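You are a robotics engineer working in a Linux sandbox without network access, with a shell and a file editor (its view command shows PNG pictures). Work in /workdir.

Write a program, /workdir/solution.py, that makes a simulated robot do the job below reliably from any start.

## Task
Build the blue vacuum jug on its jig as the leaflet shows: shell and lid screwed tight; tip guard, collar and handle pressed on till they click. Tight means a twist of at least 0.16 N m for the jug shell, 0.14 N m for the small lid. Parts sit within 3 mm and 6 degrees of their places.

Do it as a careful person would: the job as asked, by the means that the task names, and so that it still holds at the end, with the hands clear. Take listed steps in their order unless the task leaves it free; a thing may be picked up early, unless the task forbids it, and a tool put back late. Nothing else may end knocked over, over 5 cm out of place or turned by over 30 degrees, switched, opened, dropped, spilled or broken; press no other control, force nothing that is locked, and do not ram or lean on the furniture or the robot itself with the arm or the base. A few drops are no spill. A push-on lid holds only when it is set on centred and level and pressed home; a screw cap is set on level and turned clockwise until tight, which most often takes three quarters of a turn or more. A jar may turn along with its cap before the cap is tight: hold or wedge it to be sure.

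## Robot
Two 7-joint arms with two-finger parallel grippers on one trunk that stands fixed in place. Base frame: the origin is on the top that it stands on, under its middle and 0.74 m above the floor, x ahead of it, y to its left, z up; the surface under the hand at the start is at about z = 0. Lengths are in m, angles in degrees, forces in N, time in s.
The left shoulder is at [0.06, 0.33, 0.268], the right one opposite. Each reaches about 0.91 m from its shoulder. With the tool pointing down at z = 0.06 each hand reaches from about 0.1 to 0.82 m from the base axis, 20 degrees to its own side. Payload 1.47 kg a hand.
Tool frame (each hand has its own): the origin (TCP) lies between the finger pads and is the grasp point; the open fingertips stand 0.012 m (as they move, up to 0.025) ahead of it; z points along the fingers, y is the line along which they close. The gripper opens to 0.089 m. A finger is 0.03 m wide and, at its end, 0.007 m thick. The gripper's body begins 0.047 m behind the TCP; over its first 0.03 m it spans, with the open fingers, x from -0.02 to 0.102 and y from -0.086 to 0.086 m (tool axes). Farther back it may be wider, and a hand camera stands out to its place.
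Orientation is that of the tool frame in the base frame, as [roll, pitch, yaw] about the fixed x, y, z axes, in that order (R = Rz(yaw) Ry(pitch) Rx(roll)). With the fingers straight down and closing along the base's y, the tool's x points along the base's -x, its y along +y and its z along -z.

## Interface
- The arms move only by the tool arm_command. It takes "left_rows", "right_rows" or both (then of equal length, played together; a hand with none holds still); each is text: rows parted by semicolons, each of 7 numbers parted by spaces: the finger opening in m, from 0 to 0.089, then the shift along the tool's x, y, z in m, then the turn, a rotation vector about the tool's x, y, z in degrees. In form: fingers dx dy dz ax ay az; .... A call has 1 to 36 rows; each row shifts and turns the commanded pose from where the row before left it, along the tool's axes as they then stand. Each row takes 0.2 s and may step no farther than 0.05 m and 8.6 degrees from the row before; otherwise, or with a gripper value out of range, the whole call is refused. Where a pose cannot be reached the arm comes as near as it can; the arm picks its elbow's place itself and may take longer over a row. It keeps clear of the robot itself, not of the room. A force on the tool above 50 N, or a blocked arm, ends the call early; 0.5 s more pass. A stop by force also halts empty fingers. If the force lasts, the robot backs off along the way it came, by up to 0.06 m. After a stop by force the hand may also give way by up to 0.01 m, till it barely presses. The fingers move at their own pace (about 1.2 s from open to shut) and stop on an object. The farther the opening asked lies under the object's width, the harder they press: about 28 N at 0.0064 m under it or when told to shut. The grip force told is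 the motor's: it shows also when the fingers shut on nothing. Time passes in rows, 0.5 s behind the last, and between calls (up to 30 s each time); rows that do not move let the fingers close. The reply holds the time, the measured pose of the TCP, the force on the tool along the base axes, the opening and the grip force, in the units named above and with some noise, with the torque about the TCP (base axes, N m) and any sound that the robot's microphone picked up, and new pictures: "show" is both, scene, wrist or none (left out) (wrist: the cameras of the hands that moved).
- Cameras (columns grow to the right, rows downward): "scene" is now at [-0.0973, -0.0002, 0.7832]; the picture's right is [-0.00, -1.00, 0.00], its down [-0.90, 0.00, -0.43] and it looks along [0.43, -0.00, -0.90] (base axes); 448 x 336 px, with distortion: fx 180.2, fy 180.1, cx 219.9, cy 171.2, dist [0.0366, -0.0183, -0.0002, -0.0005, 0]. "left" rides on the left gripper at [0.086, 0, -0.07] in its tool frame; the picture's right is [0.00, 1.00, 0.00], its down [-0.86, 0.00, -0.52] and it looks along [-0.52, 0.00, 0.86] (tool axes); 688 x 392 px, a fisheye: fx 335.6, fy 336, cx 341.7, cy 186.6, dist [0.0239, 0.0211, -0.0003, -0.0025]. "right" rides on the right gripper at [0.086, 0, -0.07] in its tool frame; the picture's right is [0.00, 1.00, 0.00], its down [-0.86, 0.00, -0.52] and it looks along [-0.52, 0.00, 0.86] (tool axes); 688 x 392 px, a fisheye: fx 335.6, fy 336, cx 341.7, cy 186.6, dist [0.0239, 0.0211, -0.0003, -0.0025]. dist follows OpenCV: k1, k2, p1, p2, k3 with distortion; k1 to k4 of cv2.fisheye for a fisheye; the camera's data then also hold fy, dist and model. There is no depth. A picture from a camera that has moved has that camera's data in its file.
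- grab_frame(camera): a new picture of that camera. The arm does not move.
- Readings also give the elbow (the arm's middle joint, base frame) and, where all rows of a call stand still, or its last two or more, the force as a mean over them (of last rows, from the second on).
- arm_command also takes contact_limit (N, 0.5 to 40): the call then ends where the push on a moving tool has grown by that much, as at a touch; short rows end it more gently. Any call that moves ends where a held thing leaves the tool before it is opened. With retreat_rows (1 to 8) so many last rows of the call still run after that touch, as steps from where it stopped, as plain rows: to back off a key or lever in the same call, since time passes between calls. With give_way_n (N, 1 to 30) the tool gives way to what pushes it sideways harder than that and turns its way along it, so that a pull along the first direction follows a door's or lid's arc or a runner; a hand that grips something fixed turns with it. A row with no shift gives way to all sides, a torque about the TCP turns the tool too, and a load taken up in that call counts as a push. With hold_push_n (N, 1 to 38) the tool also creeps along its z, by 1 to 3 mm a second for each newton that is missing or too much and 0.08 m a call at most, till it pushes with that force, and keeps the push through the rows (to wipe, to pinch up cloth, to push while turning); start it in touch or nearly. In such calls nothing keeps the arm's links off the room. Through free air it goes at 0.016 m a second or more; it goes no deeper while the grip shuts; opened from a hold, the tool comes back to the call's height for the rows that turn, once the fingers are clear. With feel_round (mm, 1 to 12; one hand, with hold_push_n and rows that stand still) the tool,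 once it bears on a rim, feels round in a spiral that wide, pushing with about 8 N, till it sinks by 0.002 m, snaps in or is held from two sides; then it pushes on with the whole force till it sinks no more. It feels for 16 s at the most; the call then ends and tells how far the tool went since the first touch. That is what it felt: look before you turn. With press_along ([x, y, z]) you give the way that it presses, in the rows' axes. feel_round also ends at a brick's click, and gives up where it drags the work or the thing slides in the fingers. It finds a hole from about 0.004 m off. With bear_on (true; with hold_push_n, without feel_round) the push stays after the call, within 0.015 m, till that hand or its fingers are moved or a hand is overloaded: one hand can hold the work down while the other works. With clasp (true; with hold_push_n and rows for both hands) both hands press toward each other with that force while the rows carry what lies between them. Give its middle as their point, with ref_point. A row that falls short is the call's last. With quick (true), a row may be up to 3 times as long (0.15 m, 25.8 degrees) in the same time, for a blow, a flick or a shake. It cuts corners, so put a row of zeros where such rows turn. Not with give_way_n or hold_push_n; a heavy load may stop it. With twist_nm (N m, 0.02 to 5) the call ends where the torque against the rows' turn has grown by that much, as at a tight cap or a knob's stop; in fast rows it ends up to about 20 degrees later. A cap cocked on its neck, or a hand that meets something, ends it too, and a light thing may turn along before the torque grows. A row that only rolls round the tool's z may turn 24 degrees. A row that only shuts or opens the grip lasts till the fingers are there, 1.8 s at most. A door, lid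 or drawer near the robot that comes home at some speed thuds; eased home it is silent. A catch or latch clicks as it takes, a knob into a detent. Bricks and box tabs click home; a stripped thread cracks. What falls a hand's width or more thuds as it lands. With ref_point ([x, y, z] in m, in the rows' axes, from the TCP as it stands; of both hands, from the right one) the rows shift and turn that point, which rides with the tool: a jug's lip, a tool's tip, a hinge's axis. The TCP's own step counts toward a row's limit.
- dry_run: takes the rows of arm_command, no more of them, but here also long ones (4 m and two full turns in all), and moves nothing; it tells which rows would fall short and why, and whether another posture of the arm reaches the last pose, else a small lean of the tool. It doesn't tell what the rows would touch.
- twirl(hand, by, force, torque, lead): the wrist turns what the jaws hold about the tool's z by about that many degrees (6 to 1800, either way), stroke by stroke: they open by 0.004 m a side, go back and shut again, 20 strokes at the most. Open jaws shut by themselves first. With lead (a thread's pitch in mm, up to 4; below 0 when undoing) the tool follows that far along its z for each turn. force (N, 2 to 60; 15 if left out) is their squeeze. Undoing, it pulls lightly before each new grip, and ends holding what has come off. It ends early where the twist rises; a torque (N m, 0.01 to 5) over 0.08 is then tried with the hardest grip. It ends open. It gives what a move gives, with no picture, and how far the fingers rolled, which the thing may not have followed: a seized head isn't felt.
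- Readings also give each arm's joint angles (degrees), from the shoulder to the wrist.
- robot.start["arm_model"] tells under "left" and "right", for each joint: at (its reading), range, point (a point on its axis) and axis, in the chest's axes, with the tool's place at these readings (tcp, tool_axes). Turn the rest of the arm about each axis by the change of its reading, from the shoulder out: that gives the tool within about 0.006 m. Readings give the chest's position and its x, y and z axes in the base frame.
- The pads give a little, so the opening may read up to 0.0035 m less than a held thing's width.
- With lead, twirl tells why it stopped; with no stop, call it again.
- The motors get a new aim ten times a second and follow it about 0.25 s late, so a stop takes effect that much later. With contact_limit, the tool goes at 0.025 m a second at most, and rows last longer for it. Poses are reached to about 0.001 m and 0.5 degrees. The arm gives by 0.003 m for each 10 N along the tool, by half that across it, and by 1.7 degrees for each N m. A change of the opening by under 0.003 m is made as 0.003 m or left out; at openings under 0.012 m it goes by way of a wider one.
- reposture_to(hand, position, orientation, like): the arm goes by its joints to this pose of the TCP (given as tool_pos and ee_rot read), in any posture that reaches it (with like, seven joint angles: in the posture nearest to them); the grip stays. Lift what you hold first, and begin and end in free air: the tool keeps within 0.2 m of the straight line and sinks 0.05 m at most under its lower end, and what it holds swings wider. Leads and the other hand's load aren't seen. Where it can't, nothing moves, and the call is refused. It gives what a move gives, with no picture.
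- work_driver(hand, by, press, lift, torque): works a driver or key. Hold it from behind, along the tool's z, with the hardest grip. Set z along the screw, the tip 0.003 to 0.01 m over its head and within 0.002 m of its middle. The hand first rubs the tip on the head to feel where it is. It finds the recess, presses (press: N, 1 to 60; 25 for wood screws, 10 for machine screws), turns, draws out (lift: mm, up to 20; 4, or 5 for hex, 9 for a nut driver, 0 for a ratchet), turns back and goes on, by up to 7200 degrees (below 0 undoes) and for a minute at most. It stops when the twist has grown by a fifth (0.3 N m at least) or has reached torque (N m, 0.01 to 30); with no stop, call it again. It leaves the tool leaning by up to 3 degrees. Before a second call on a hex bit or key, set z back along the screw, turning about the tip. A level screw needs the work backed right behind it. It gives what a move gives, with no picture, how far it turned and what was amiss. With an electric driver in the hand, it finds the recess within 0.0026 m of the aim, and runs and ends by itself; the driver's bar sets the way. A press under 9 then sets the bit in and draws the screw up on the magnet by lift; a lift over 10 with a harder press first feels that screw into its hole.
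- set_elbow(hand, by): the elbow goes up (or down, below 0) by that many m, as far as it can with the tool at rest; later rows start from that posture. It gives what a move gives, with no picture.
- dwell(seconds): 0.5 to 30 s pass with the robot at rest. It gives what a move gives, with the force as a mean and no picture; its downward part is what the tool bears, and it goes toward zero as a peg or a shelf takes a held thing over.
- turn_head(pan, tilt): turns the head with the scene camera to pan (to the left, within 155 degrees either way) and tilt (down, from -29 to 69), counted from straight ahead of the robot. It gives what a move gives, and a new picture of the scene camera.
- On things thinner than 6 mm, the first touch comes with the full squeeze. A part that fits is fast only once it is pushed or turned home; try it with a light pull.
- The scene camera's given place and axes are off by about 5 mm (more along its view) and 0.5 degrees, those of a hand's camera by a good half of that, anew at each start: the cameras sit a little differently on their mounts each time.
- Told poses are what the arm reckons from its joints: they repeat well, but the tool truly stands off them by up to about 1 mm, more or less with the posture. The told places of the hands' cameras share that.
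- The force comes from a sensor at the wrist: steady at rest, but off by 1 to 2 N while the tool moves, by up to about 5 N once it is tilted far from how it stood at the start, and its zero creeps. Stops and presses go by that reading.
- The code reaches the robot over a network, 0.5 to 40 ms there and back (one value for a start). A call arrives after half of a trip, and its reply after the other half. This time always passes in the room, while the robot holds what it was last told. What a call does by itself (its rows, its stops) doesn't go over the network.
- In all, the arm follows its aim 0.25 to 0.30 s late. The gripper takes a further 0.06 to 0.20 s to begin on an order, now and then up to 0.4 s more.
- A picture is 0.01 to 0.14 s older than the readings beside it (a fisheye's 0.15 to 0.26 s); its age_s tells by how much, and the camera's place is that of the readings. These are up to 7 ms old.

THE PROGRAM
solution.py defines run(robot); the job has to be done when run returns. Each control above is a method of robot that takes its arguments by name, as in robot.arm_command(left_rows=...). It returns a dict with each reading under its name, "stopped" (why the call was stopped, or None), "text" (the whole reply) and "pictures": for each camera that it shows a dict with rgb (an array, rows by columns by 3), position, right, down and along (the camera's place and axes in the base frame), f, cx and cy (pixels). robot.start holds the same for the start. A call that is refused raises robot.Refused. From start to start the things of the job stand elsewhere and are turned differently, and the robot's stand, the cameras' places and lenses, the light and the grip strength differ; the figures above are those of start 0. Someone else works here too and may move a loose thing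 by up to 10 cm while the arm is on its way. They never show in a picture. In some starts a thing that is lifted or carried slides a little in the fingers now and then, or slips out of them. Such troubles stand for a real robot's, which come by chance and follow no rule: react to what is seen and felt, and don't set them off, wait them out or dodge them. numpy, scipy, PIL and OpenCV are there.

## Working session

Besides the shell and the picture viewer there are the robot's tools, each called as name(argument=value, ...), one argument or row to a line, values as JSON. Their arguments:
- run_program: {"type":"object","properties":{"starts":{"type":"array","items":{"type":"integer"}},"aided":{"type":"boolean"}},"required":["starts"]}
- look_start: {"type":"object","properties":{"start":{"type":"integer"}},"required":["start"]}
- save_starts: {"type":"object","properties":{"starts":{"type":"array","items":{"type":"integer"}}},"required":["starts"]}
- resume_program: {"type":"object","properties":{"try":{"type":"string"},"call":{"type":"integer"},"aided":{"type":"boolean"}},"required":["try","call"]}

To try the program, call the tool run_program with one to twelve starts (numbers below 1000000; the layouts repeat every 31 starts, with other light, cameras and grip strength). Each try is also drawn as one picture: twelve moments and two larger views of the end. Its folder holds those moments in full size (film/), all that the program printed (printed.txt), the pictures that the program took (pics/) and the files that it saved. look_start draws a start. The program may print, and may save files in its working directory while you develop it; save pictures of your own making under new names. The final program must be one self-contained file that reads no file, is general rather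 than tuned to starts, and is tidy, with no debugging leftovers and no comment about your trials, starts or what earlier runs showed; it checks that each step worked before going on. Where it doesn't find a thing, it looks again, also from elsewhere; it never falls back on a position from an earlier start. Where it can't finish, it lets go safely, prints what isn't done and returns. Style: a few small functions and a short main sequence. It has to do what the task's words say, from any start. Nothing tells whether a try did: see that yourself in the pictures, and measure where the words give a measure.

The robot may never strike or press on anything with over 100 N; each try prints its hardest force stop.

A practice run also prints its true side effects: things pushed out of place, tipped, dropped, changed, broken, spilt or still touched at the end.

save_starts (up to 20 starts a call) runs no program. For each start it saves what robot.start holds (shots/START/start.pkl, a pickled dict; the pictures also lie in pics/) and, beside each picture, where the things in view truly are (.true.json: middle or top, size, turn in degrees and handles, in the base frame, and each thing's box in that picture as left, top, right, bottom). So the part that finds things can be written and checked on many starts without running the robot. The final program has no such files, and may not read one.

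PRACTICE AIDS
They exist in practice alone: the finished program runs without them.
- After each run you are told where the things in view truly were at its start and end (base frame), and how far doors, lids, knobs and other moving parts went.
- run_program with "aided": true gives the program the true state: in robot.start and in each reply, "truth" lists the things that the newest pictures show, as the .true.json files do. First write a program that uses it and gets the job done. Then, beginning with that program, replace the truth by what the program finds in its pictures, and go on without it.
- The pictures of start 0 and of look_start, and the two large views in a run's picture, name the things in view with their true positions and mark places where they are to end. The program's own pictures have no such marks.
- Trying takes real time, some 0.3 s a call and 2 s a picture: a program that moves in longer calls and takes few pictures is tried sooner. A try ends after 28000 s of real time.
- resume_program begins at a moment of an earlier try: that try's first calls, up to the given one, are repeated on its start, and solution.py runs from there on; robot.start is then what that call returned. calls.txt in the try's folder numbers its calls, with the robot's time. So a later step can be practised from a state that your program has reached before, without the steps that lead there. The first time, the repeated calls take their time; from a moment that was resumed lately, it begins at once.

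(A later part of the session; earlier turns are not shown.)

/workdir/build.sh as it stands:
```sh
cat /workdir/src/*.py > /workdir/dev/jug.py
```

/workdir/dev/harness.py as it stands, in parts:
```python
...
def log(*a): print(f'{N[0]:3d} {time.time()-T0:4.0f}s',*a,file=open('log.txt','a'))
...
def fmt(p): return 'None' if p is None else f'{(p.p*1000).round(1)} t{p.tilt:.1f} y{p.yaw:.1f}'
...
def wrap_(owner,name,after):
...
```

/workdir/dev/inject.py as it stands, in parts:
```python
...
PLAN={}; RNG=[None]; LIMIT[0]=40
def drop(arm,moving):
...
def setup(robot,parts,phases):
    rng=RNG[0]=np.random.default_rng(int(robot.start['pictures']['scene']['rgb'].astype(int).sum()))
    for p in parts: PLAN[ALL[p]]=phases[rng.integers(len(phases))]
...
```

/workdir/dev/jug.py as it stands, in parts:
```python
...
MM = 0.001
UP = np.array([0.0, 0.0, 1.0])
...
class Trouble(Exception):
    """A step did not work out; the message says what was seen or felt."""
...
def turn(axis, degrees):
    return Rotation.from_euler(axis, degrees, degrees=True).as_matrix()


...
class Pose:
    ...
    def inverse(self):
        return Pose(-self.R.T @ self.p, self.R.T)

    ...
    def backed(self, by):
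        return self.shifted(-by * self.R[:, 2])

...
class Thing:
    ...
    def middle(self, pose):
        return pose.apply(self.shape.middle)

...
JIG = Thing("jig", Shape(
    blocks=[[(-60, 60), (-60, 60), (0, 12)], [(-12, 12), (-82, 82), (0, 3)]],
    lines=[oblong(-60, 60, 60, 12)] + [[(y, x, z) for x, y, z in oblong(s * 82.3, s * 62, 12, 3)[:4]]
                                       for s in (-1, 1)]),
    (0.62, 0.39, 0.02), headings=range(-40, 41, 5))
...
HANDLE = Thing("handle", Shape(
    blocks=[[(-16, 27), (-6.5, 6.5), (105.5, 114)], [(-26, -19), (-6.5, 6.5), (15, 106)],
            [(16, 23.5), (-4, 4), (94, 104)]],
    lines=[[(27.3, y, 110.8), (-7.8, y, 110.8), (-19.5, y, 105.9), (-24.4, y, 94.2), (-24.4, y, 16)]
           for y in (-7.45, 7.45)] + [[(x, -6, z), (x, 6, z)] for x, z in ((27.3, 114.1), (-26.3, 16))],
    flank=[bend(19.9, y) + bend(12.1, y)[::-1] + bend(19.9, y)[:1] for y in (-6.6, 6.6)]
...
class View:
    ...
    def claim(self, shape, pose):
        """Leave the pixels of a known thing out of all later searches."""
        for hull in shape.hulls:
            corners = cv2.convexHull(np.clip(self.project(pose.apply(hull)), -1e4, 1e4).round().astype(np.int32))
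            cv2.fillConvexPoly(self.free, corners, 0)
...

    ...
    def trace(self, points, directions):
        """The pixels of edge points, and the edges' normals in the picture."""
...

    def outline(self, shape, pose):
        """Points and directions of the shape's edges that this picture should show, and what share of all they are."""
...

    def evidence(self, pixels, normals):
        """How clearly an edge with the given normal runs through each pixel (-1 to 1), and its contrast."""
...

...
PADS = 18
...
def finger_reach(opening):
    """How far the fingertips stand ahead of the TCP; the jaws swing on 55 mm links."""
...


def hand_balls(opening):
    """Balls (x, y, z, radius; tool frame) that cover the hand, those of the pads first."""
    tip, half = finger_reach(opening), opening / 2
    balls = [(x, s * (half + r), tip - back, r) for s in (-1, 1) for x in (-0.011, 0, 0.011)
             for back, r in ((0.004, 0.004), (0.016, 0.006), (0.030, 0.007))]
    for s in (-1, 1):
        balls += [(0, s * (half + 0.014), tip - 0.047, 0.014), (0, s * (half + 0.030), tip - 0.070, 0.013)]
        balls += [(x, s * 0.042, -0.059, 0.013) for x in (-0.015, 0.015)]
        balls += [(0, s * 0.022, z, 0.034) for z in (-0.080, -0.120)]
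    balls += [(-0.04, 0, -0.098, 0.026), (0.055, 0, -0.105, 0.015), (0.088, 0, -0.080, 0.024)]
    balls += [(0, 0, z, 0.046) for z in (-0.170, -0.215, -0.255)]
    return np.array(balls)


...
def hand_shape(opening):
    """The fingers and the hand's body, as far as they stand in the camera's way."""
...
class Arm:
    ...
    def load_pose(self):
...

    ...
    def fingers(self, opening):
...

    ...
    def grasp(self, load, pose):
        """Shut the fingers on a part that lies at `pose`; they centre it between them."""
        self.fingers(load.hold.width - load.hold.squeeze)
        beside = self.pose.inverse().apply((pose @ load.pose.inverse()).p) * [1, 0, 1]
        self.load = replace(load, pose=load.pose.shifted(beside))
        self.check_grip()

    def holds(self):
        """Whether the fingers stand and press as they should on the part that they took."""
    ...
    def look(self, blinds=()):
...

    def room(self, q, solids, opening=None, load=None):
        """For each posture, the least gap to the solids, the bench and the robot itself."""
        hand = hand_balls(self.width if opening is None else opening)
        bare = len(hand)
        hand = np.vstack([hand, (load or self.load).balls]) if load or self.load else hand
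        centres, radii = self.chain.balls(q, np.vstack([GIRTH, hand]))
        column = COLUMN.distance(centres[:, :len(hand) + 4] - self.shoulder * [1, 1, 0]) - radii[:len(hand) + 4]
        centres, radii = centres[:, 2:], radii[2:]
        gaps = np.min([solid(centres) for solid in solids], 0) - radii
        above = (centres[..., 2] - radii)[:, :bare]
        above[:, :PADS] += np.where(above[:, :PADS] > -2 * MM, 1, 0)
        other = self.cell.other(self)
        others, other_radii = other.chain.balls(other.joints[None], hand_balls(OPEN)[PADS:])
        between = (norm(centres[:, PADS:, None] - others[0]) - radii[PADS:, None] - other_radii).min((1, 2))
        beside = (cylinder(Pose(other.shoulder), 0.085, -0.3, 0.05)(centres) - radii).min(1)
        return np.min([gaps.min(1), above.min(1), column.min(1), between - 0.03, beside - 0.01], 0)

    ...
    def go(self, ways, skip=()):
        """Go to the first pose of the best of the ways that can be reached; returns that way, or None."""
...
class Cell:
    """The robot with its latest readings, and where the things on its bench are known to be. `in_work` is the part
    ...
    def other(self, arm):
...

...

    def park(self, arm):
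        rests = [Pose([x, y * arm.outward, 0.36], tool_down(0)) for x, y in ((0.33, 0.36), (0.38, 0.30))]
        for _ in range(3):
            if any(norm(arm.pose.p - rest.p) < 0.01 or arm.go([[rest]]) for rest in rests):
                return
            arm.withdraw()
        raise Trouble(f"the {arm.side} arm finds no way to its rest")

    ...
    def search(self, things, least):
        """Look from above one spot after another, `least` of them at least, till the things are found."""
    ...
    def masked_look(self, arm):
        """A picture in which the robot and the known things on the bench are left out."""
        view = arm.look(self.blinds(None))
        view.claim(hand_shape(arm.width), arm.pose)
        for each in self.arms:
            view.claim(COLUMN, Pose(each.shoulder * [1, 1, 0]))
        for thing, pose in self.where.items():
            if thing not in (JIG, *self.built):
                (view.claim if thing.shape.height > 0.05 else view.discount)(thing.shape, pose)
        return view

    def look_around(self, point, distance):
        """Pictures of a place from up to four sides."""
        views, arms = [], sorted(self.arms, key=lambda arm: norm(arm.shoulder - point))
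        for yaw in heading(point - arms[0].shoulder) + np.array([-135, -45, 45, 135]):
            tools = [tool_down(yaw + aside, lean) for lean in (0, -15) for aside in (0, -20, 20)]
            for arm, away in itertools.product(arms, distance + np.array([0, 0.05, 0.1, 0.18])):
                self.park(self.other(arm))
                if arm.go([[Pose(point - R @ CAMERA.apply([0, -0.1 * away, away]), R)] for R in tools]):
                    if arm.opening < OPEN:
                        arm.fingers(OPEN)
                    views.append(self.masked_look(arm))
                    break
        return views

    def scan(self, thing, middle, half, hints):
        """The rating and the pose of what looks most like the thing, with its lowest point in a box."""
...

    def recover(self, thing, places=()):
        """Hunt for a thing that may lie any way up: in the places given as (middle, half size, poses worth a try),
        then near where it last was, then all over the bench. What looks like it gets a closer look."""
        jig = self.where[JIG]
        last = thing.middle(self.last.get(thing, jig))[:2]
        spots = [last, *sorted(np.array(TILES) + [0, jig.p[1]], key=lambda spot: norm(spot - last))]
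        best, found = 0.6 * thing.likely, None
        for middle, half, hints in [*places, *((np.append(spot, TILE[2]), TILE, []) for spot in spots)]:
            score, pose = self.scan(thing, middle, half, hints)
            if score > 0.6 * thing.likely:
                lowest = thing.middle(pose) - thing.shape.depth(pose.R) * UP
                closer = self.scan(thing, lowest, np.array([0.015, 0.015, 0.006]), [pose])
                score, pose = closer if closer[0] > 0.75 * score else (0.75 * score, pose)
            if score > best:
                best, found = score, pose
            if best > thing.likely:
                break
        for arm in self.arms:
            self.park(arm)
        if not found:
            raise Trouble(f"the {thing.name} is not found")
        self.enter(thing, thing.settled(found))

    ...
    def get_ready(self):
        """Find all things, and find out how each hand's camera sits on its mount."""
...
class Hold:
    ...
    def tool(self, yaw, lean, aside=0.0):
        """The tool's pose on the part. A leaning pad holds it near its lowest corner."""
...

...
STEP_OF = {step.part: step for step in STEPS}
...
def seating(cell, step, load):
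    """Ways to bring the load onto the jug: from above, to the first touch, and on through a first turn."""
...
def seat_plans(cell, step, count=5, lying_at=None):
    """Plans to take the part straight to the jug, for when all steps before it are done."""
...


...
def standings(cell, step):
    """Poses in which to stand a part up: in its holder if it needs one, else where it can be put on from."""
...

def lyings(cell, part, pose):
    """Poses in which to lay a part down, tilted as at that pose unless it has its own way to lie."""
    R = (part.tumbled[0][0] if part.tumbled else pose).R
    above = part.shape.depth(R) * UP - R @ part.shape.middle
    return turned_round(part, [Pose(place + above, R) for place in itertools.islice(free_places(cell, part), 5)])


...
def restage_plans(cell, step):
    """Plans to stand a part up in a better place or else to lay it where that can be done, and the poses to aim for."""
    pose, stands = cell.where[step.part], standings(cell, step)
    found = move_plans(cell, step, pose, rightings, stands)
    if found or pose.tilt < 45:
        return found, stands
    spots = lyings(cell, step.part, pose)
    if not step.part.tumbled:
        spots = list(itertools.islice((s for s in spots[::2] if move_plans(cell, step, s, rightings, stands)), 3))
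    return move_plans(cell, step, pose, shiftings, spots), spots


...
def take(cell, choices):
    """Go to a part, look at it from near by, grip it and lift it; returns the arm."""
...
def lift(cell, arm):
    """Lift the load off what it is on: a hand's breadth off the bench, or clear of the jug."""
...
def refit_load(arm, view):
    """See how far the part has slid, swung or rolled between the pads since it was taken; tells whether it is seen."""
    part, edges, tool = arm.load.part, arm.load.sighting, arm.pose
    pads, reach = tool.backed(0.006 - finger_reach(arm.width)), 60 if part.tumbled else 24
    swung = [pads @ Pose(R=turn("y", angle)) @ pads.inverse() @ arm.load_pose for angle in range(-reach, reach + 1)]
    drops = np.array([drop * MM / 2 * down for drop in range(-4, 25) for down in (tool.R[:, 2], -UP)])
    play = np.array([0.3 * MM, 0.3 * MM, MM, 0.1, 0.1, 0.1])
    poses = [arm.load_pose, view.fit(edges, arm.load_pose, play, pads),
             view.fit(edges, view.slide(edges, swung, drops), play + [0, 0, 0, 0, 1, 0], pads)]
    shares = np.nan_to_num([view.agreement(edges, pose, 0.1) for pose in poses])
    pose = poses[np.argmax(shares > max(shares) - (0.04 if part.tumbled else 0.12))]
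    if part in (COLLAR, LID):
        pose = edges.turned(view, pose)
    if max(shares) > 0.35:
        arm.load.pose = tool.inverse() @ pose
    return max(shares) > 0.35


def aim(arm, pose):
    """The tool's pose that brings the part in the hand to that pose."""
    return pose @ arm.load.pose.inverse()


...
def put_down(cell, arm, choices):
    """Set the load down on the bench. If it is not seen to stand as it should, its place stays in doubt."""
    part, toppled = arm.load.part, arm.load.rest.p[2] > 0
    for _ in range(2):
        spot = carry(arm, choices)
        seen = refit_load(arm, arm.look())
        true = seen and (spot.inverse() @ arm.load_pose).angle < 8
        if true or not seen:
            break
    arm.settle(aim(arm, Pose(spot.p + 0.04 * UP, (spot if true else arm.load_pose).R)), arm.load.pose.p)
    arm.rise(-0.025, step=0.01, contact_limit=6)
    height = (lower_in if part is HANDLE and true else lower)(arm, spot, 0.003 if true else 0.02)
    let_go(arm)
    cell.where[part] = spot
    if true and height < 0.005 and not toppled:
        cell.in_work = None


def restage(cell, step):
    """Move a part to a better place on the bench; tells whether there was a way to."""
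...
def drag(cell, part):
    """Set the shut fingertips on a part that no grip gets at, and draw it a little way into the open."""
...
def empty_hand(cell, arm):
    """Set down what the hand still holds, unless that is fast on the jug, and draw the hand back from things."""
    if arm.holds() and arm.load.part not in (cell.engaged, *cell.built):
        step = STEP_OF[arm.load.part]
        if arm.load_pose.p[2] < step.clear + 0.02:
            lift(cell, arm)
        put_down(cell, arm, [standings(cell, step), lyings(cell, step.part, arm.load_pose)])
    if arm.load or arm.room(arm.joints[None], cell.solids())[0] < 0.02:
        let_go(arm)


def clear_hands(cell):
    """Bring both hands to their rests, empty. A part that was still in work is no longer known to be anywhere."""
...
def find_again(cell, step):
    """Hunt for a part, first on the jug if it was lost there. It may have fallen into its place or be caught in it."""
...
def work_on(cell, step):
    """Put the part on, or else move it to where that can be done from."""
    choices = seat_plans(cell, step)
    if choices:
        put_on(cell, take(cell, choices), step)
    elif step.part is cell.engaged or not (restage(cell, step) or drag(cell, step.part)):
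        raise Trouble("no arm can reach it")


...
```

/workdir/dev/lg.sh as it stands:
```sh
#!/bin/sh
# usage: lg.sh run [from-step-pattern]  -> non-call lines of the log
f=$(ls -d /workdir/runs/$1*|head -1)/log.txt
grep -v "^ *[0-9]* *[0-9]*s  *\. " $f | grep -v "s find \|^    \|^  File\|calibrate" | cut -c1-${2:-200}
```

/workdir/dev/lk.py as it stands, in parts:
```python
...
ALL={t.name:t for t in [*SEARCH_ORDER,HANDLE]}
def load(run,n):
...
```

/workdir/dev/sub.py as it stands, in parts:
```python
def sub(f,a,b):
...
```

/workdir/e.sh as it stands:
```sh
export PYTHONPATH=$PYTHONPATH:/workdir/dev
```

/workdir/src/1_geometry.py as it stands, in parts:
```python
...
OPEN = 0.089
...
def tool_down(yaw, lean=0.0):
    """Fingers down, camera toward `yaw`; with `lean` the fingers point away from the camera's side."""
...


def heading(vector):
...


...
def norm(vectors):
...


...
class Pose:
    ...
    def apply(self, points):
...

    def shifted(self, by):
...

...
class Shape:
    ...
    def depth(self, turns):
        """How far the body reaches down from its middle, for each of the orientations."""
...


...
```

```bash
cd /workdir; . ./e.sh; grep -n "refit \(liner\|shell\)" runs/0[6-7]*/log.txt | python -c "
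import sys,re
for l in sys.stdin:
    m=re.search(r'moved \[(.*?)\] \[(.*?)\]',l); r=[float(x) for x in m.group(2).split()]; p=[float(x) for x in m.group(1).split()]
    if abs(r[1])>2.5 or max(map(abs,p))>3: print(l.strip()[5:170])
"
cat > /tmp/a.py <<'E'
from lk import *
import re
# replay of refit on liner/shell with details
class A: pass
def replay(run,n):
    V=load(run,n); nm,lp,sg=V.L['load']; part=ALL[nm]; tool=V.tool; load_pose=tool@lp
    pads=tool.backed(0.006-finger_reach(V.L['width']))
    out=[]
    drops = np.array([drop * MM / 2 * down for drop in range(-4, 25) for down in (tool.R[:, 2], -UP)])
    for a in range(-60,61,6):
        p=pads@Pose(R=turn('y',a))@pads.inverse()@load_pose
        pts,dr,sh=V.outline(sg,p)
        if len(pts):
            sc=V.evidence(*V.trace(pts+drops[:,None],dr))[0].mean(1); out.append(f'{a}:{sc.max():.2f}/{sh:.2f}')
    print(run,n,len(sg.seen[0]),' '.join(out))
replay('077_start329',325)
E
python /tmp/a.py
```

```text
062_start133/log.txt:370:296  964s refit liner [0.18, 0.28, 0.77] moved [-0.   0.5  6.7] [-0.1  0.1 -0. ] | err [-0.3  0.1  0.7] truth t0 y19.0
062_start164/log.txt:148:119  590s refit shell [0.3, 0.3, 0.44] moved [ 5.  -0.  30.3] [-0.  24.1 -0. ] | err [13.4 25.3 -3.7] truth t1 y-178.0
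062_start164/log.txt:599:488 1264s refit shell [0.21, 0.52, 0.76] moved [-0.7 -0.1  4.8] [ 0.2 -0.8  0. ] | err [0.  0.6 0.3] truth t1 y158.0
062_start167/log.txt:142:116  519s refit shell [0.5, 0.49, 0.65] moved [ 2.  -0.2  5.3] [-0.  5.  0.] | err [1.4 2.6 1.3] truth t5 y126.0
062_start179/log.txt:171:136  612s refit shell [0.31, 0.34, 0.67] moved [-3.7 -0.2 -6.3] [ 0.  -5.5  0. ] | err [ 0.3 -7.1  2.2] truth t1 y-71.0
062_start182/log.txt:137:111  489s refit shell [0.22, 0.68, 0.79] moved [-1.7 -0.1  4.8] [-0.   3.1  0. ] | err [-0.5  1.3 -2.2] truth t0 y-32.0
064_start220/log.txt:528:434  959s refit liner [0.59, 0.59, 0.68] moved [-1.1  0.2  3.8] [-0.   8.1  0. ] | err [ 0.2 -1.  -4.2] truth t92 y120.0
064_start220/log.txt:531:436  962s refit liner [0.41, 0.45, 0.59] moved [ 0.8  0.3 -2.6] [-0.  -4.1  0. ] | err [ 0.1 -0.1 -1.3] truth t84 y121.0
064_start226/log.txt:148:118  429s refit shell [0.44, 0.54, 0.75] moved [ 0.4 -0.1  5.2] [0.  4.5 0. ] | err [-1.8 -1.1 -0.1] truth t4 y-178.0
064_start226/log.txt:622:513 1138s refit liner [0.12, 0.12, 0.74] moved [4.8 0.1 7.1] [ 0.  -6.2 -0. ] | err [-3.  -4.3  4.1] truth t3 y107.0
064_start229/log.txt:496:406  912s refit liner [0.17, 0.49, 0.62] moved [-0.6 -0.1  5. ] [-0. -4. -0.] | err [-1.3 -0.9 -0.8] truth t5 y-44.0
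073_start311/log.txt:271:222  618s refit shell [0.2, 0.23, 0.59] moved [-4.1  0.2 -0.6] [ 0.  -1.6  0. ] | err [-3.8  3.2  1. ] truth t1 y34.0
073_start319/log.txt:149:120  476s refit shell [0.45, 0.5, 0.75] moved [0.2 0.2 4. ] [0.  3.6 0. ] | err [ 0.2 -1.   1.8] truth t3 y-147.0
077_start321/log.txt:138:112  381s refit shell [0.02, 0.18, 0.67] moved [0.3 0.5 6. ] [ 0.  -5.6  0. ] | err [ 0.4 -0.5 -0.8] truth t5 y-97.0
077_start323/log.txt:155:128  441s refit shell [0.12, 0.12, 0.41] moved [-15.2   0.   14. ] [ -0. -17.   0.] | err [-2.1  3.9 -0.9] truth t15 y-77.0
077_start323/log.txt:373:300  794s refit liner [0.16, 0.29, 0.73] moved [ 0.9 -0.6  4.9] [ 0.1  0.9 -0. ] | err [ 0.7  0.6 -0.1] truth t1 y-146.0
077_start329/log.txt:396:325  808s refit liner [0.26, 0.39, 0.71] moved [-29.2  -0.1 -55. ] [-0.  56.7 -0. ] | err [35.8 43.8 29.2] truth t1 y-136.0
077_start329 325 36 -60:0.12/0.97 -54:-0.00/0.97 -48:-0.02/0.97 -42:0.05/0.97 -36:0.05/0.97 -30:0.08/0.97 -24:0.11/0.94 -18:0.10/0.94 -12:0.13/0.94 -6:0.28/0.94 0:0.35/0.97 6:0.26/0.97 12:0.28/0.94 18:0.22/0.89 24:0.23/0.89 30:0.16/0.89 36:0.20/0.78 42:0.23/0.75 48:0.39/0.47 54:0.62/0.42 60:0.61/0.42
```

```bash
cd /workdir; . ./e.sh; cat dev/inject.py dev/w_inj.py dev/sub.py dev/cn.sh; ls dev; ls runs | tail -30 | tr '\n' ' '
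```

```text
"""full build in which parts are let go on purpose, to try the recovery"""
import sys; sys.path.insert(0,'/workdir/dev')
import harness
from harness import *
import jug
PLAN={}; RNG=[None]; LIMIT[0]=40
def drop(arm,moving):
    c=arm.cell; rng=RNG[0]; part=arm.load.part; ph=PLAN.pop(part)
    room=arm.room(arm.joints[None],c.solids())[0]; k=moving*float(room>0.035)
    v=k*turn('z',rng.uniform(0,360))@[rng.uniform(.003,.009),0,0.004]; w=k*rng.uniform(-4.5,4.5,3)
    poses=[nudged(arm.aimed,np.append(v*i,w*i)) for i in range(1,5)]
    steps=[a.inverse()@b for a,b in zip([arm.aimed,*poses],poses)]; op=min(OPEN,arm.load.hold.width+0.016)
    rows=[(arm.opening if i<1 else op,*s.p,*Rotation.from_matrix(s.R).as_rotvec(degrees=True)) for i,s in enumerate(steps)]
    harness.call(c,'arm_command',**{arm.side+'_rows':'; '.join(' '.join(f'{x:.6f}' for x in r) for r in rows)})
    harness.call(c,'dwell',seconds=2); arm.aimed=arm.pose; arm.opening=op
    log('DROP',part.name,ph,arm.load_pose.p.round(3),round(room,3))
    raise Trouble(f'injected {ph}')
_lift=jug.lift
def lift(c,arm):
    _lift(c,arm)
    if PLAN.get(arm.load.part)=='lift': drop(arm,1)
jug.lift=lift
_bo=jug.bring_over
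def bo(c,arm,step):
    r=_bo(c,arm,step)
    if PLAN.get(step.part) in('hover','travel'): drop(arm,0)
    return r
jug.bring_over=bo
def call(c,name,**kw):
    r=harness.call(c,name,**kw)
    if name=='reposture_to':
        arm=c.arms[kw['hand']=='right']
        if arm.load and PLAN.get(arm.load.part)=='travel' and not r['stopped'] and (arm.load_pose.p[2]>0.1 or RNG[0].random()<.4): arm.aimed=arm.pose; drop(arm,1)
    return r
Cell.call=call
_inst=jug.install; BENCH_MODE=[False]
def install(c,step):
    if not BENCH_MODE[0]:
        try: TROUBLES.clear(); return _inst(c,step)
        except (Trouble,SystemError) as e: log('FAILED',step.part.name,e); print('FAILED',step.part.name); raise Trouble('dev')
jug.install=install
def setup(robot,parts,phases):
    rng=RNG[0]=np.random.default_rng(int(robot.start['pictures']['scene']['rgb'].astype(int).sum()))
    for p in parts: PLAN[ALL[p]]=phases[rng.integers(len(phases))]
def go(robot,parts,phases,state=None):
    setup(robot,parts,phases); log('PLAN',{k.name:v for k,v in PLAN.items()})
    harness.resume(robot,state) if state else harness.go(robot)
import sys; sys.path.insert(0,'/workdir/dev')
import numpy as np, inject
def run(robot):
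    rng=np.random.default_rng(int(robot.start['pictures']['left']['rgb'].astype(int).sum()))
    names=['base cap','tip guard','cushion','liner','gasket','shell','trim ring','collar','handle','strainer','lid']
    inject.go(robot,list(rng.choice(names,3,replace=False)),['lift','travel','hover','travel'])
def sub(f,a,b):
    f=f if '/' in f else [p for p in __import__('glob').glob('/workdir/src/'+f+'*')][0]
    s=open(f).read(); assert s.count(a)==1,(f,a,s.count(a)); open(f,'w').write(s.replace(a,b))
#!/bin/sh
# usage: cn.sh run N -> number in calls.txt of the harness's call N
d=$(ls -d /workdir/runs/$1*|head -1)
t=$(grep -E "^ *$2 +[0-9]+s +\. " $d/log.txt | head -1 | sed -E 's/\{[^}]*\}//' | awk '{for(i=7;i<=NF;i++) if($i ~ /^[0-9]+\.[0-9]$/){print $i; exit}}')
grep -B1 -A1 " $t s " $d/calls.txt
__pycache__
asm2.pkl
asm3.pkl
asm4.pkl
asm5.pkl
asm6.pkl
asm7.pkl
asm8.pkl
axis.json
axis.py
base.py
close26.pkl
cn.sh
data
data_old
det.py
drops.py
exp.py
final.py
fit.py
guard15.json
hand.pkl
harness.py
hunt.py
inject.py
jug.py
kin.py
lc.sh
lg.sh
line_eval.py
lk.py
models.py
plantest.py
plot.py
probe.pkl
reach.py
refit_eval.py
res.sh
rf.py
show10.pkl
show22.pkl
show22b.pkl
st.py
sub.py
t1.py
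t10.py
t11.py
t2.py
t20.py
t3.py
t4.py
t5.py
t6.py
t7.py
t8.py
t9.py
t9p.py
tab.py
tleaf.py
tleaf2.py
w_inj.py
wrapper.py
x10.py
x11.py
x12.py
x13.py
x14.py
x15.py
x16.py
x17.py
x18.py
x19.py
x20.py
x7.py
x8.py
x9.py
x_cush.py
070_start300 071_start300 072_start300 073_start225 073_start300 073_start310 073_start311 073_start312 073_start313 073_start314 073_start315 073_start316 073_start317 073_start318 073_start319 074_start300 075_start300 076_start316 077_start320 077_start321 077_start322 077_start323 077_start324 077_start325 077_start326 077_start327 077_start328 077_start329 077_start330 077_start331 
```

```bash
cd /workdir; . ./e.sh; cat > /tmp/p.py <<'E'
from sub import sub
# false swings
sub('7','''    pads, reach = tool.backed(0.006 - finger_reach(arm.width)), 60 if part.tumbled else 24
    swung = [pads @ Pose(R=turn("y", angle)) @ pads.inverse() @ arm.load_pose for angle in range(-reach, reach + 1)]
''','''    pads = tool.backed(0.006 - finger_reach(arm.width))
    swung = [pads @ Pose(R=turn("y", angle)) @ pads.inverse() @ arm.load_pose for angle in range(-24, 25)]
    swung = [pose for pose in swung if view.outline(edges, pose)[2] > 0.6] or [arm.load_pose]
''')
# grasp
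sub('4','''        self.fingers(load.hold.width - load.hold.squeeze)
        beside = self.pose.inverse().apply((pose @ load.pose.inverse()).p) * [1, 0, 1]
        self.load = replace(load, pose=load.pose.shifted(beside))
''','''        self.load = replace(load)
        self.fingers(load.hold.width - load.hold.squeeze)
        self.load.pose = load.pose.shifted(self.pose.inverse().apply((pose @ load.pose.inverse()).p) * [1, 0, 1])
''')
sub('7','''    """Set down what the hand still holds, unless that is fast on the jug, and draw the hand back from things."""
    if arm.holds() and arm.load.part not in (cell.engaged, *cell.built):
        step = STEP_OF[arm.load.part]
        if arm.load_pose.p[2] < step.clear + 0.02:
            lift(cell, arm)
        put_down(cell, arm, [standings(cell, step), lyings(cell, step.part, arm.load_pose)])
''','''    """Set down what the hand has taken up, unless that is fast on the jug, and draw the hand back from things."""
    if arm.holds() and arm.load.sighting and arm.load.part not in (cell.engaged, *cell.built):
        part, step = arm.load.part, STEP_OF[arm.load.part]
        if arm.load_pose.p[2] < step.clear + 0.02:
            lift(cell, arm)
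        rests = [*(rest for rest, _ in part.tumbled), arm.load_pose]
        put_down(cell, arm, [standings(cell, step), *(lyings(cell, part, rest.R) for rest in rests)])
''')
sub('6','''def lyings(cell, part, pose):
    """Poses in which to lay a part down, tilted as at that pose unless it has its own way to lie."""
    R = (part.tumbled[0][0] if part.tumbled else pose).R
''','''def lyings(cell, part, R):
    """Poses in which to lay a part down, tilted by `R`."""
''')
sub('6','''    spots = lyings(cell, step.part, pose)
''','''    spots = lyings(cell, step.part, (step.part.tumbled[0][0] if step.part.tumbled else pose).R)
''')
# other hand watches
sub('4','''        hand = hand_balls(self.width if opening is None else opening)
        bare = len(hand)
        hand = np.vstack([hand, (load or self.load).balls]) if load or self.load else hand
''','''        hand, bare = hand_balls(self.width if opening is None else opening, load or self.load), len(hand_balls(OPEN))
''')
sub('4','hand_balls(OPEN)[PADS:])\n        between','hand_balls(OPEN, other.load)[PADS:])\n        between')
sub('4','''def hand_balls(opening):
    """Balls (x, y, z, radius; tool frame) that cover the hand, those of the pads first."""''','''def hand_balls(opening, load=None):
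    """Balls (x, y, z, radius; tool frame) that cover the hand, those of the pads first and those of its load last."""''')
sub('4','''    return np.array(balls)
''','''    return np.vstack([balls, load.balls]) if load else np.array(balls)
''')
sub('5','''        view.claim(hand_shape(arm.width), arm.pose)
        for each in self.arms:
''','''        for each in self.arms:
            if each is arm or each.load:
                view.claim(hand_shape(each.width), each.pose)
''')
sub('5','''        """Pictures of a place from up to four sides."""
        views, arms = [], sorted(self.arms, key=lambda arm: norm(arm.shoulder - point))
        for yaw in heading(point - arms[0].shoulder) + np.array([-135, -45, 45, 135]):
            tools = [tool_down(yaw + aside, lean) for lean in (0, -15) for aside in (0, -20, 20)]
            for arm, away in itertools.product(arms, distance + np.array([0, 0.05, 0.1, 0.18])):
                self.park(self.other(arm))
''','''        """Pictures of a place from up to four sides; from lower down if one hand looks at what the other holds."""
        views, arms = [], sorted((arm for arm in self.arms if not arm.load), key=lambda arm: norm(arm.shoulder - point))
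        leans = (0, -15) if len(arms) == 2 else (35, 20)
        for yaw in heading(point - arms[0].shoulder) + np.array([-135, -45, 45, 135]):
            tools = [tool_down(yaw + aside, lean) for lean in leans for aside in (0, -20, 20)]
            for arm, away in itertools.product(arms, distance + np.array([0, 0.05, 0.1, 0.18])):
                self.park(self.other(arm))
''')
sub('5','''    def park(self, arm):
        rests =''','''    def park(self, arm):
        """Bring an arm to its rest, unless it holds something."""
        rests =''')
sub('5','''            if any(norm(arm.pose.p - rest.p) < 0.01 or arm.go([[rest]]) for rest in rests):''','''            if arm.load or any(norm(arm.pose.p - rest.p) < 0.01 or arm.go([[rest]]) for rest in rests):''')
sub('5','''    def recover(self, thing, places=()):''','''    def scan_at(self, thing, pose):
        """Scan for the thing close to that pose."""
        lowest = thing.middle(pose) - thing.shape.depth(pose.R) * UP
        return self.scan(thing, lowest, np.array([0.015, 0.015, 0.008]), [pose])

    def recover(self, thing, places=()):''')
sub('5','''                lowest = thing.middle(pose) - thing.shape.depth(pose.R) * UP
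                closer = self.scan(thing, lowest, np.array([0.015, 0.015, 0.006]), [pose])
''','''                closer = self.scan_at(thing, pose)
''')
sub('7','''def aim(arm, pose):''','''def watch_load(cell, arm):
    """Let the other hand's camera find out how the load sits in the fingers; tells whether it is seen."""
    score, pose = cell.scan_at(arm.load.part, arm.load_pose)
    cell.park(cell.other(arm))
    if score > arm.load.part.likely:
        arm.load.pose = arm.pose.inverse() @ pose
    return score > arm.load.part.likely


def aim(arm, pose):''')
sub('7','''        seen = refit_load(arm, arm.look())
''','''        pegged = part is HANDLE and spot.tilt < 45
        seen = (pegged and watch_load(cell, arm)) or refit_load(arm, arm.look())
''')
sub('7','(lower_in if part is HANDLE and true else lower)','(lower_in if pegged and true else lower)')
E
python /tmp/p.py && sh build.sh; grep -n "def depth" -A6 src/1_geometry.py; sh dev/cn.sh 077_start320 466; ls runs/077_start320/state*; for r in runs/077_start32[1-8] runs/073_start31[2-8]; do n=$(grep "STEP handle" $r/log.txt | awk '{print $1}'); echo $r $n $(sh dev/cn.sh $(basename $r) $n | sed -n 2p | cut -c1-40); done
```

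```text
197:    def depth(self, turns):
198-        """How far the body reaches down from its middle, for each of the orientations."""
199-        return -(turns[..., 2, :] @ (np.vstack(self.hulls) - self.middle).T).min(-1)
200-
201-
202-def hidden(points, eye, solids):
203-    """Which points have one of the solids between them and the eye."""
476 780.4 s reposture_to
477 781.8 s reposture_to
478 783.9 s arm_command
runs/077_start320/state_229.pkl
runs/077_start320/state_258.pkl
runs/077_start320/state_293.pkl
runs/077_start320/state_317.pkl
runs/077_start320/state_343.pkl
runs/077_start320/state_406.pkl
runs/077_start320/state_434.pkl
runs/077_start320/state_466.pkl
runs/077_start320/state_87.pkl
runs/077_start321 461 472 753.7 s reposture_to
runs/077_start322 512 523 844.8 s reposture_to
runs/077_start323 487 498 770.6 s reposture_to
runs/077_start324 525 537 816.4 s reposture_to
runs/077_start325 420 430 684.9 s reposture_to
runs/077_start326 449 460 777.6 s reposture_to
runs/077_start327 463 474 756.3 s reposture_to
runs/077_start328 552 566 896.5 s reposture_to
runs/073_start312 533 545 847.9 s reposture_to
runs/073_start313 501 512 823.8 s reposture_to
runs/073_start314 434 444 683.8 s reposture_to
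runs/073_start315 481 493 779.0 s reposture_to
runs/073_start316 427 437 706.8 s reposture_to
runs/073_start317 446 457 687.4 s reposture_to
runs/073_start318 554 567 900.9 s reposture_to
```

```bash
cd /workdir; . ./e.sh; cat > dev/x21.py <<'E'
"""drop the handle three times and bring it back onto its stand"""
import sys; sys.path.insert(0,'/workdir/dev')
import inject, harness
from harness import *
import jug
wrap_(jug,'watch_load',lambda r,c,a:f'{r} {fmt(a.load_pose)}')
def run(robot):
    inject.setup(robot,[],['travel']); cell=Cell(robot); step=STEP_OF[HANDLE]; drops=0
    try:
        cell.get_ready()
        for attempt in range(16):
            try:
                clear_hands(cell)
                if HANDLE in cell.missing: jug.find_again(cell,step)
                ch=seat_plans(cell,step)
                if ch:
                    arm=jug.take(cell,ch); log('TAKEN from stand',drops); print('taken',drops)
                    if drops==3: jug.put_down(cell,arm,[standings(cell,step)]); break
                    drops+=1; inject.PLAN[HANDLE]=['travel','lift','travel'][drops-1]
                    if drops==2: inject.drop(arm,1)
                    arm.go(seating(cell,step,arm.load),[JIG]); inject.drop(arm,1)
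                elif not (jug.restage(cell,step) or jug.drag(cell,HANDLE)): raise Trouble('no arm can reach it')
            except Trouble as e: log('PRINT',e); print(e)
    except Exception as e: log(traceback.format_exc()); print('EXC',repr(e)[:200])
    log('END')
E
cat > solution.py <<'E'
import sys; sys.path.insert(0,'/workdir/dev')
import x21
def run(robot): x21.run(robot)
E
```

```text
(no output)
```

run_program(
  starts=[320,321,322,323],
  aided=true,
)

```text
start 320: the program ran to its end; ended at 2122 s after 1242 calls; force stops 0; side effects: none; picture: runs/078_start320/film.png
truly, at the start (base frame, m): small base cap middle [0.238, 0.295, 0.01], turned 16.0 degrees; rubber cushion middle [0.393, 0.15, 0.006], turned 26.0 degrees; glass liner middle [0.372, 0.257, 0.068], turned -63.0 degrees; neck gasket middle [0.5, 0.351, 0.006], turned -120.0 degrees; trim ring middle [0.321, -0.223, 0.002], turned 0.0 degrees; short strainer middle [0.067, -0.079, 0.021], turned -146.0 degrees; tip guard middle [0.379, 0.051, 0.006], turned -2.0 degrees; jug shell middle [0.244, 0.475, 0.043], turned 68.0 degrees; spout collar middle [0.375, -0.051, 0.018], turned -170.0 degrees; jug handle middle [0.415, -0.201, 0.064], turned 90.0 degrees; small lid middle [0.256, -0.118, 0.016], turned 135.0 degrees; leaflet middle [0.58, 0.054, 0.133], turned -91.0 degrees
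truly, at the end (base frame, m): small base cap middle [0.238, 0.295, 0.01], turned 16.0 degrees; rubber cushion middle [0.393, 0.15, 0.006], turned 26.0 degrees; glass liner middle [0.372, 0.257, 0.068], turned -63.0 degrees; neck gasket middle [0.5, 0.351, 0.006], turned -120.0 degrees; trim ring middle [0.272, -0.268, 0.002], turned -17.0 degrees; short strainer middle [0.067, -0.079, 0.021], turned -146.0 degrees; tip guard middle [0.379, 0.051, 0.006], turned -2.0 degrees; jug shell middle [0.244, 0.475, 0.043], turned 68.0 degrees; spout collar middle [0.377, -0.049, 0.018], turned -170.0 degrees; jug handle middle [0.417, -0.201, 0.065], turned 90.0 degrees; small lid middle [0.255, -0.118, 0.016], turned 135.0 degrees
taken 0
injected travel
moving the handle to a free place
taken 1
injected lift
moving the handle to a free place
the fingers stand at 8.4 mm, not at 14.9
drawing the handle into the open
moving the handle to a free place
drawing the handle into the open
moving the handle to a free place
moving the handle to a free place
it is not where it was
drawing the handle into the open
moving the handle to a free place
the right hand did not get there (it fell short)
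the handle is not found
the handle is not found

start 321: the program ran to its end; ended at 973 s after 556 calls; force stops 0; side effects: none; picture: runs/078_start321/film.png
truly, at the start (base frame, m): small base cap middle [0.073, 0.159, 0.01], turned 158.0 degrees; rubber cushion middle [0.235, 0.263, 0.006], turned 147.0 degrees; glass liner middle [0.245, 0.494, 0.068], turned -90.0 degrees; neck gasket middle [0.276, 0.163, 0.006], turned -11.0 degrees; trim ring middle [0.323, -0.208, 0.002], turned -167.0 degrees; short strainer middle [0.417, -0.112, 0.021], turned -41.0 degrees; tip guard middle [0.135, -0.05, 0.006], turned 96.0 degrees; jug shell middle [0.419, 0.103, 0.043], turned 5.0 degrees; spout collar middle [0.224, -0.32, 0.018], turned -86.0 degrees; jug handle middle [0.415, -0.251, 0.064], turned 90.0 degrees; small lid middle [0.407, -0.384, 0.016], turned -35.0 degrees; leaflet middle [0.581, -0.052, 0.133], turned -88.0 degrees
truly, at the end (base frame, m): small base cap middle [0.073, 0.159, 0.01], turned 158.0 degrees; rubber cushion middle [0.235, 0.263, 0.006], turned 147.0 degrees; glass liner middle [0.245, 0.494, 0.068], turned -90.0 degrees; neck gasket middle [0.276, 0.163, 0.006], turned -11.0 degrees; trim ring middle [0.323, -0.208, 0.002], turned -167.0 degrees; short strainer middle [0.417, -0.112, 0.021], turned -41.0 degrees; tip guard middle [0.135, -0.05, 0.006], turned 96.0 degrees; jug shell middle [0.419, 0.103, 0.043], turned 5.0 degrees; spout collar middle [0.224, -0.32, 0.018], turned -86.0 degrees; jug handle middle [0.441, -0.271, 0.008], turned 148.0 degrees; small lid middle [0.407, -0.384, 0.016], turned -35.0 degrees; leaflet middle [0.581, -0.052, 0.133], turned -88.0 degrees
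taken 0
injected travel
no arm can reach it
moving the handle to a free place
the fingers stand at 12.0 mm, not at 8.0
no arm can reach it
moving the handle to a free place
the fingers stand at 12.0 mm, not at 8.0
moving the handle to a free place
the fingers stand at 11.6 mm, not at 8.0
the right hand did not get there (it fell short)
the right hand did not get there (it fell short)
moving the handle to a free place
the fingers met something beside it
moving the handle to a free place
the fingers met something beside it
moving the handle to a free place
the fingers met something beside it
moving the handle to a free place
the fingers met something beside it
moving the handle to a free place
the fingers met something beside it
moving the handle to a free place
the fingers met something beside it
moving the handle to a free place
the fingers met something beside it
moving the handle to a free place
the fingers met something beside it

start 322: the program ran to its end; ended at 3346 s after 1937 calls; force stops 0; side effects: none; picture: runs/078_start322/film.png
truly, at the start (base frame, m): small base cap middle [0.104, 0.165, 0.01], turned -27.0 degrees; rubber cushion middle [0.294, 0.458, 0.006], turned -148.0 degrees; glass liner middle [0.416, 0.199, 0.068], turned -130.0 degrees; neck gasket middle [0.196, 0.376, 0.006], turned -170.0 degrees; trim ring middle [0.284, 0.0, 0.002], turned -46.0 degrees; short strainer middle [0.252, -0.15, 0.021], turned 88.0 degrees; tip guard middle [0.235, 0.541, 0.006], turned -62.0 degrees; jug shell middle [0.417, 0.339, 0.043], turned -31.0 degrees; spout collar middle [0.388, 0.056, 0.018], turned 176.0 degrees; jug handle middle [0.415, -0.101, 0.064], turned 90.0 degrees; small lid middle [0.408, -0.199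, 0.016], turned -133.0 degrees; leaflet middle [0.584, 0.16, 0.133], turned -90.0 degrees
truly, at the end (base frame, m): small base cap middle [0.104, 0.165, 0.01], turned -27.0 degrees; rubber cushion middle [0.294, 0.458, 0.006], turned -148.0 degrees; glass liner middle [0.416, 0.199, 0.068], turned -130.0 degrees; neck gasket middle [0.196, 0.376, 0.006], turned -170.0 degrees; trim ring middle [0.177, 0.078, 0.002], turned -77.0 degrees; short strainer middle [0.252, -0.15, 0.021], turned 88.0 degrees; tip guard middle [0.235, 0.541, 0.006], turned -62.0 degrees; jug shell middle [0.417, 0.339, 0.043], turned -31.0 degrees; spout collar middle [0.388, 0.056, 0.018], turned 176.0 degrees; jug handle middle [0.412, -0.115, 0.053], turned 89.0 degrees; small lid middle [0.407, -0.215, 0.016], turned -155.0 degrees; leaflet middle [0.584, 0.16, 0.133], turned -90.0 degrees
taken 0
injected travel
moving the handle to a free place
it is not where it was
the handle is not found
taken 1
injected lift
moving the handle to a free place
taken 2
injected travel
moving the handle to a free place
it is not where it was
the handle is not found
the handle is not found
the handle is not found
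the handle is not found
the handle is not found
the handle is not found
the handle is not found

start 323: the program ran to its end; ended at 502 s after 311 calls; force stops 0; side effects: none; picture: runs/078_start323/film.png
truly, at the start (base frame, m): small base cap middle [0.219, 0.377, 0.01], turned -154.0 degrees; rubber cushion middle [0.374, -0.073, 0.006], turned 129.0 degrees; glass liner middle [0.405, 0.28, 0.072], turned -90.0 degrees; neck gasket middle [0.345, 0.382, 0.006], turned 75.0 degrees; trim ring middle [0.128, 0.052, 0.002], turned 159.0 degrees; short strainer middle [0.416, -0.374, 0.021], turned 96.0 degrees; tip guard middle [0.485, 0.292, 0.006], turned -15.0 degrees; jug shell middle [0.396, 0.129, 0.043], turned -13.0 degrees; spout collar middle [0.287, -0.137, 0.018], turned 1.0 degrees; jug handle middle [0.415, -0.251, 0.064], turned 90.0 degrees; small lid middle [0.229, -0.301, 0.016], turned 43.0 degrees; leaflet middle [0.584, 0.01, 0.133], turned -90.0 degrees
truly, at the end (base frame, m): small base cap middle [0.219, 0.377, 0.01], turned -154.0 degrees; rubber cushion middle [0.374, -0.073, 0.006], turned 129.0 degrees; glass liner middle [0.405, 0.28, 0.072], turned -90.0 degrees; neck gasket middle [0.345, 0.382, 0.006], turned 75.0 degrees; trim ring middle [0.128, 0.052, 0.002], turned 159.0 degrees; short strainer middle [0.419, -0.382, 0.021], turned 98.0 degrees; jug shell middle [0.396, 0.129, 0.043], turned -13.0 degrees; spout collar middle [0.287, -0.137, 0.018], turned 1.0 degrees; jug handle middle [0.387, -0.32, 0.008], turned 124.0 degrees; small lid middle [0.229, -0.301, 0.016], turned 43.0 degrees; leaflet middle [0.584, 0.01, 0.133], turned -90.0 degrees
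taken 0
injected travel
this grip would bring the arm too near to something
this grip would bring the arm too near to something
this grip would bring the arm too near to something
this grip would bring the arm too near to something
this grip would bring the arm too near to something
this grip would bring the arm too near to something
this grip would bring the arm too near to something
this grip would bring the arm too near to something
this grip would bring the arm too near to something
this grip would bring the arm too near to something
this grip would bring the arm too near to something
this grip would bring the arm too near to something
this grip would bring the arm too near to something
this grip would bring the arm too near to something
this grip would bring the arm too near to something
```

```bash
cd /workdir; . ./e.sh; for s in 323 321; do echo "=== $s"; sh dev/lg.sh 078_start$s 175 | sed -n '/DROP/,$p' | grep -v '^ *[0-9]* *[0-9]*s lower' | head -$([ $s = 323 ] && echo 14 || echo 48); done
```

```text
=== 323
117  244s DROP handle travel [ 0.41  -0.322  0.199] 0.136
117  244s PRINT injected travel
135  271s scan handle at [ 0.42 -0.33  0.02] h0.16 [0.39, 0.26, 0.24, 0.22] [ 417.1 -366.8  -23. ] t62.4 y124.1 | err [-1.2  1.1 -1.1] truth t62 y124.0
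148  294s scan handle at [ 0.39 -0.32 -0.  ] h0.015 [0.42, 0.42, 0.42, 0.42] [ 418.  -367.3  -22.8] t62.5 y124.9 | err [-0.5  0.5 -1. ] truth t62 y124.0
150  299s recover handle [ 418.  -367.3  -22.5] t62.5 y124.9
150  299s take handle right lean 0 rest 0 0 cost 0.0 [ 91.  15. -30. 151. -52.  65. 160.]
155  307s close_look handle [0.91, 0.95] [ 418.  -367.9  -22.5] t62.5 y124.8 | err [-0.4 -0.1 -0.7] truth t62 y124.0
155  307s PRINT this grip would bring the arm too near to something
160  314s take handle right lean 0 rest 0 0 cost 0.0 [ 91.  15. -30. 151. -52.  65. 160.]
165  321s close_look handle [0.99, 0.98] [ 418.1 -367.9  -22.5] t62.5 y124.8 | err [-0.3 -0.1 -0.7] truth t62 y124.0
165  321s PRINT this grip would bring the arm too near to something
170  327s take handle right lean 0 rest 0 0 cost 0.0 [ 91.  15. -30. 151. -52.  65. 160.]
175  333s close_look handle [0.81, 1.0] [ 417.8 -368.1  -22.5] t62.5 y124.9 | err [-0.6 -0.3 -0.7] truth t62 y124.0
175  333s PRINT this grip would bring the arm too near to something
=== 321
106  226s DROP handle travel [ 0.476 -0.282  0.2  ] 0.135
106  226s PRINT injected travel
124  253s scan handle at [ 0.46 -0.29  0.02] h0.16 [0.44, 0.41, 0.22, 0.0] [ 428.8 -343.2   12. ] t90.8 y169.1 | err [-2.1 -0.8  1.2] truth t90 y170.0
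137  278s scan handle at [ 0.44 -0.29 -0.  ] h0.015 [0.46, 0.46, 0.46, 0.46] [ 429.  -342.6    9.9] t89.9 y169.0 | err [-1.7 -0.3  0. ] truth t90 y170.0
139  283s recover handle [ 429.  -342.6    9.7] t89.9 y169.0
139  284s restage handle False [ 429.  -342.6    9.7] t89.9 y169.0
141  289s PRINT no arm can reach it
141  291s PRINT moving the handle to a free place
141  291s take handle right lean 115 rest 0 0 cost 0.9 [ -5.   6.   0. 138.  37.  46.  69.]
145  297s close_look handle [0.26, 0.46] [ 430.4 -342.4    9.7] t89.9 y170.4 | err [-1.9  0.2 -0.2] truth t90 y170.0
150  303s close_look handle [0.1, 0.34] [ 431.2 -345.     9.7] t89.9 y170.4 | err [-1.  -3.4 -4.2] truth t95 y169.0
153  307s restage TROUBLE the fingers stand at 12.0 mm, not at 8.0 [0.1, 0.34]
153  307s PRINT the fingers stand at 12.0 mm, not at 8.0
170  335s scan handle at [ 0.44 -0.29  0.02] h0.16 [0.48, 0.46, 0.25, 0.25] [ 418.3 -337.4   12. ] t90.8 y161.1 | err [-1.9 -0.3  1.1] truth t90 y162.0
183  363s scan handle at [ 0.44 -0.28  0.  ] h0.015 [0.48, 0.48, 0.48, 0.48] [ 418.4 -337.    10. ] t90.1 y160.9 | err [-1.5 -0.  -0.1] truth t90 y162.0
185  369s recover handle [ 418.4 -337.    10. ] t90.1 y160.9
185  370s restage handle False [ 418.4 -337.    10. ] t90.1 y160.9
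187  375s PRINT no arm can reach it
187  377s PRINT moving the handle to a free place
187  377s take handle right lean 115 rest 0 0 cost 0.9 [ -5.   4.   0. 141.  40.  42.  74.]
191  384s close_look handle [0.36, 0.39] [ 418.7 -337.5   10. ] t90.1 y161.0 | err [-1.3 -0.6 -0.1] truth t90 y162.0
196  391s close_look handle [0.14, 0.11] [ 418.7 -337.5   10. ] t90.1 y161.0 | err [-1.3 -1.6 -2.1] truth t93 y161.0
199  395s restage TROUBLE the fingers stand at 12.0 mm, not at 8.0 [0.14, 0.11]
199  395s PRINT the fingers stand at 12.0 mm, not at 8.0
216  425s scan handle at [ 0.44 -0.28  0.02] h0.16 [0.49, 0.48, 0.27, 0.24] [ 408.8 -329.4   13.6] t92.2 y153.4 | err [-1.7 -0.6  1.2] truth t90 y154.0
229  451s scan handle at [ 0.43 -0.28 -0.  ] h0.015 [0.51, 0.51, 0.51, 0.5] [ 408.8 -328.7   10. ] t90.2 y153.3 | err [-1.2 -0.1 -0.3] truth t90 y154.0
231  457s recover handle [ 408.8 -328.7    9.9] t90.2 y153.3
231  459s PRINT moving the handle to a free place
231  459s take handle right lean 115 rest 0 0 cost 0.8 [ -3.   1.   0. 145.  44.  37.  79.]
235  466s close_look handle [0.35, 0.41] [ 410.3 -329.     9.9] t90.2 y154.6 | err [-1.   0.2 -0.3] truth t90 y154.0
240  472s close_look handle [0.14, 0.41] [ 412.9 -331.     9.9] t90.2 y154.6 | err [ 0.6 -2.7 -3.3] truth t96 y153.0
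243  475s restage TROUBLE the fingers stand at 11.6 mm, not at 8.0 [0.14, 0.41]
243  475s PRINT the fingers stand at 11.6 mm, not at 8.0
245  478s PRINT the right hand did not get there (it fell short)
247  480s PRINT the right hand did not get there (it fell short)
263  503s scan handle at [ 0.44 -0.28  0.02] h0.16 [0.52, 0.47, 0.27, 0.0] [ 405.8 -326.     9. ] t90.4 y147.9 | err [-1.  -0.3  0.5] truth t90 y148.0
276  529s scan handle at [ 0.44 -0.28  0.  ] h0.015 [0.55, 0.55, 0.55, 0.54] [ 406.  -325.7    8.1] t90.2 y147.7 | err [-0.6 -0.2 -0.1] truth t90 y148.0
278  534s recover handle [ 406.  -325.7    8. ] t90.2 y147.7
278  536s PRINT moving the handle to a free place
278  536s take handle left lean 75 rest 0 0 cost 0.5 [ 51.  60.   0.  51.  16.  66. -78.]
283  544s close_look handle [0.52, 0.52] [ 406.1 -325.7    8. ] t90.2 y147.5 | err [-0.3 -0.3 -0.2] truth t90 y148.0
285  547s restage TROUBLE the fingers met something beside it [0.52, 0.52]
285  547s PRINT the fingers met something beside it
300  569s scan handle at [ 0.44 -0.28  0.02] h0.16 [0.53, 0.52, 0.25, 0.25] [ 405.9 -326.1    8.8] t90.4 y148.0 | err [-1.  -0.3  0.4] truth t90 y148.0
313  592s scan handle at [ 0.44 -0.28  0.  ] h0.015 [0.55, 0.55, 0.55, 0.54] [ 406.1 -325.7    7.1] t89.8 y147.8 | err [-0.6 -0.1 -0.6] truth t90 y148.0
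315  597s recover handle [ 406.1 -325.7    7.8] t89.8 y147.8
315  599s PRINT moving the handle to a free place
315  599s take handle left lean 75 rest 0 0 cost 0.5 [ 51.  60.   0.  50.  16.  67. -77.]
```

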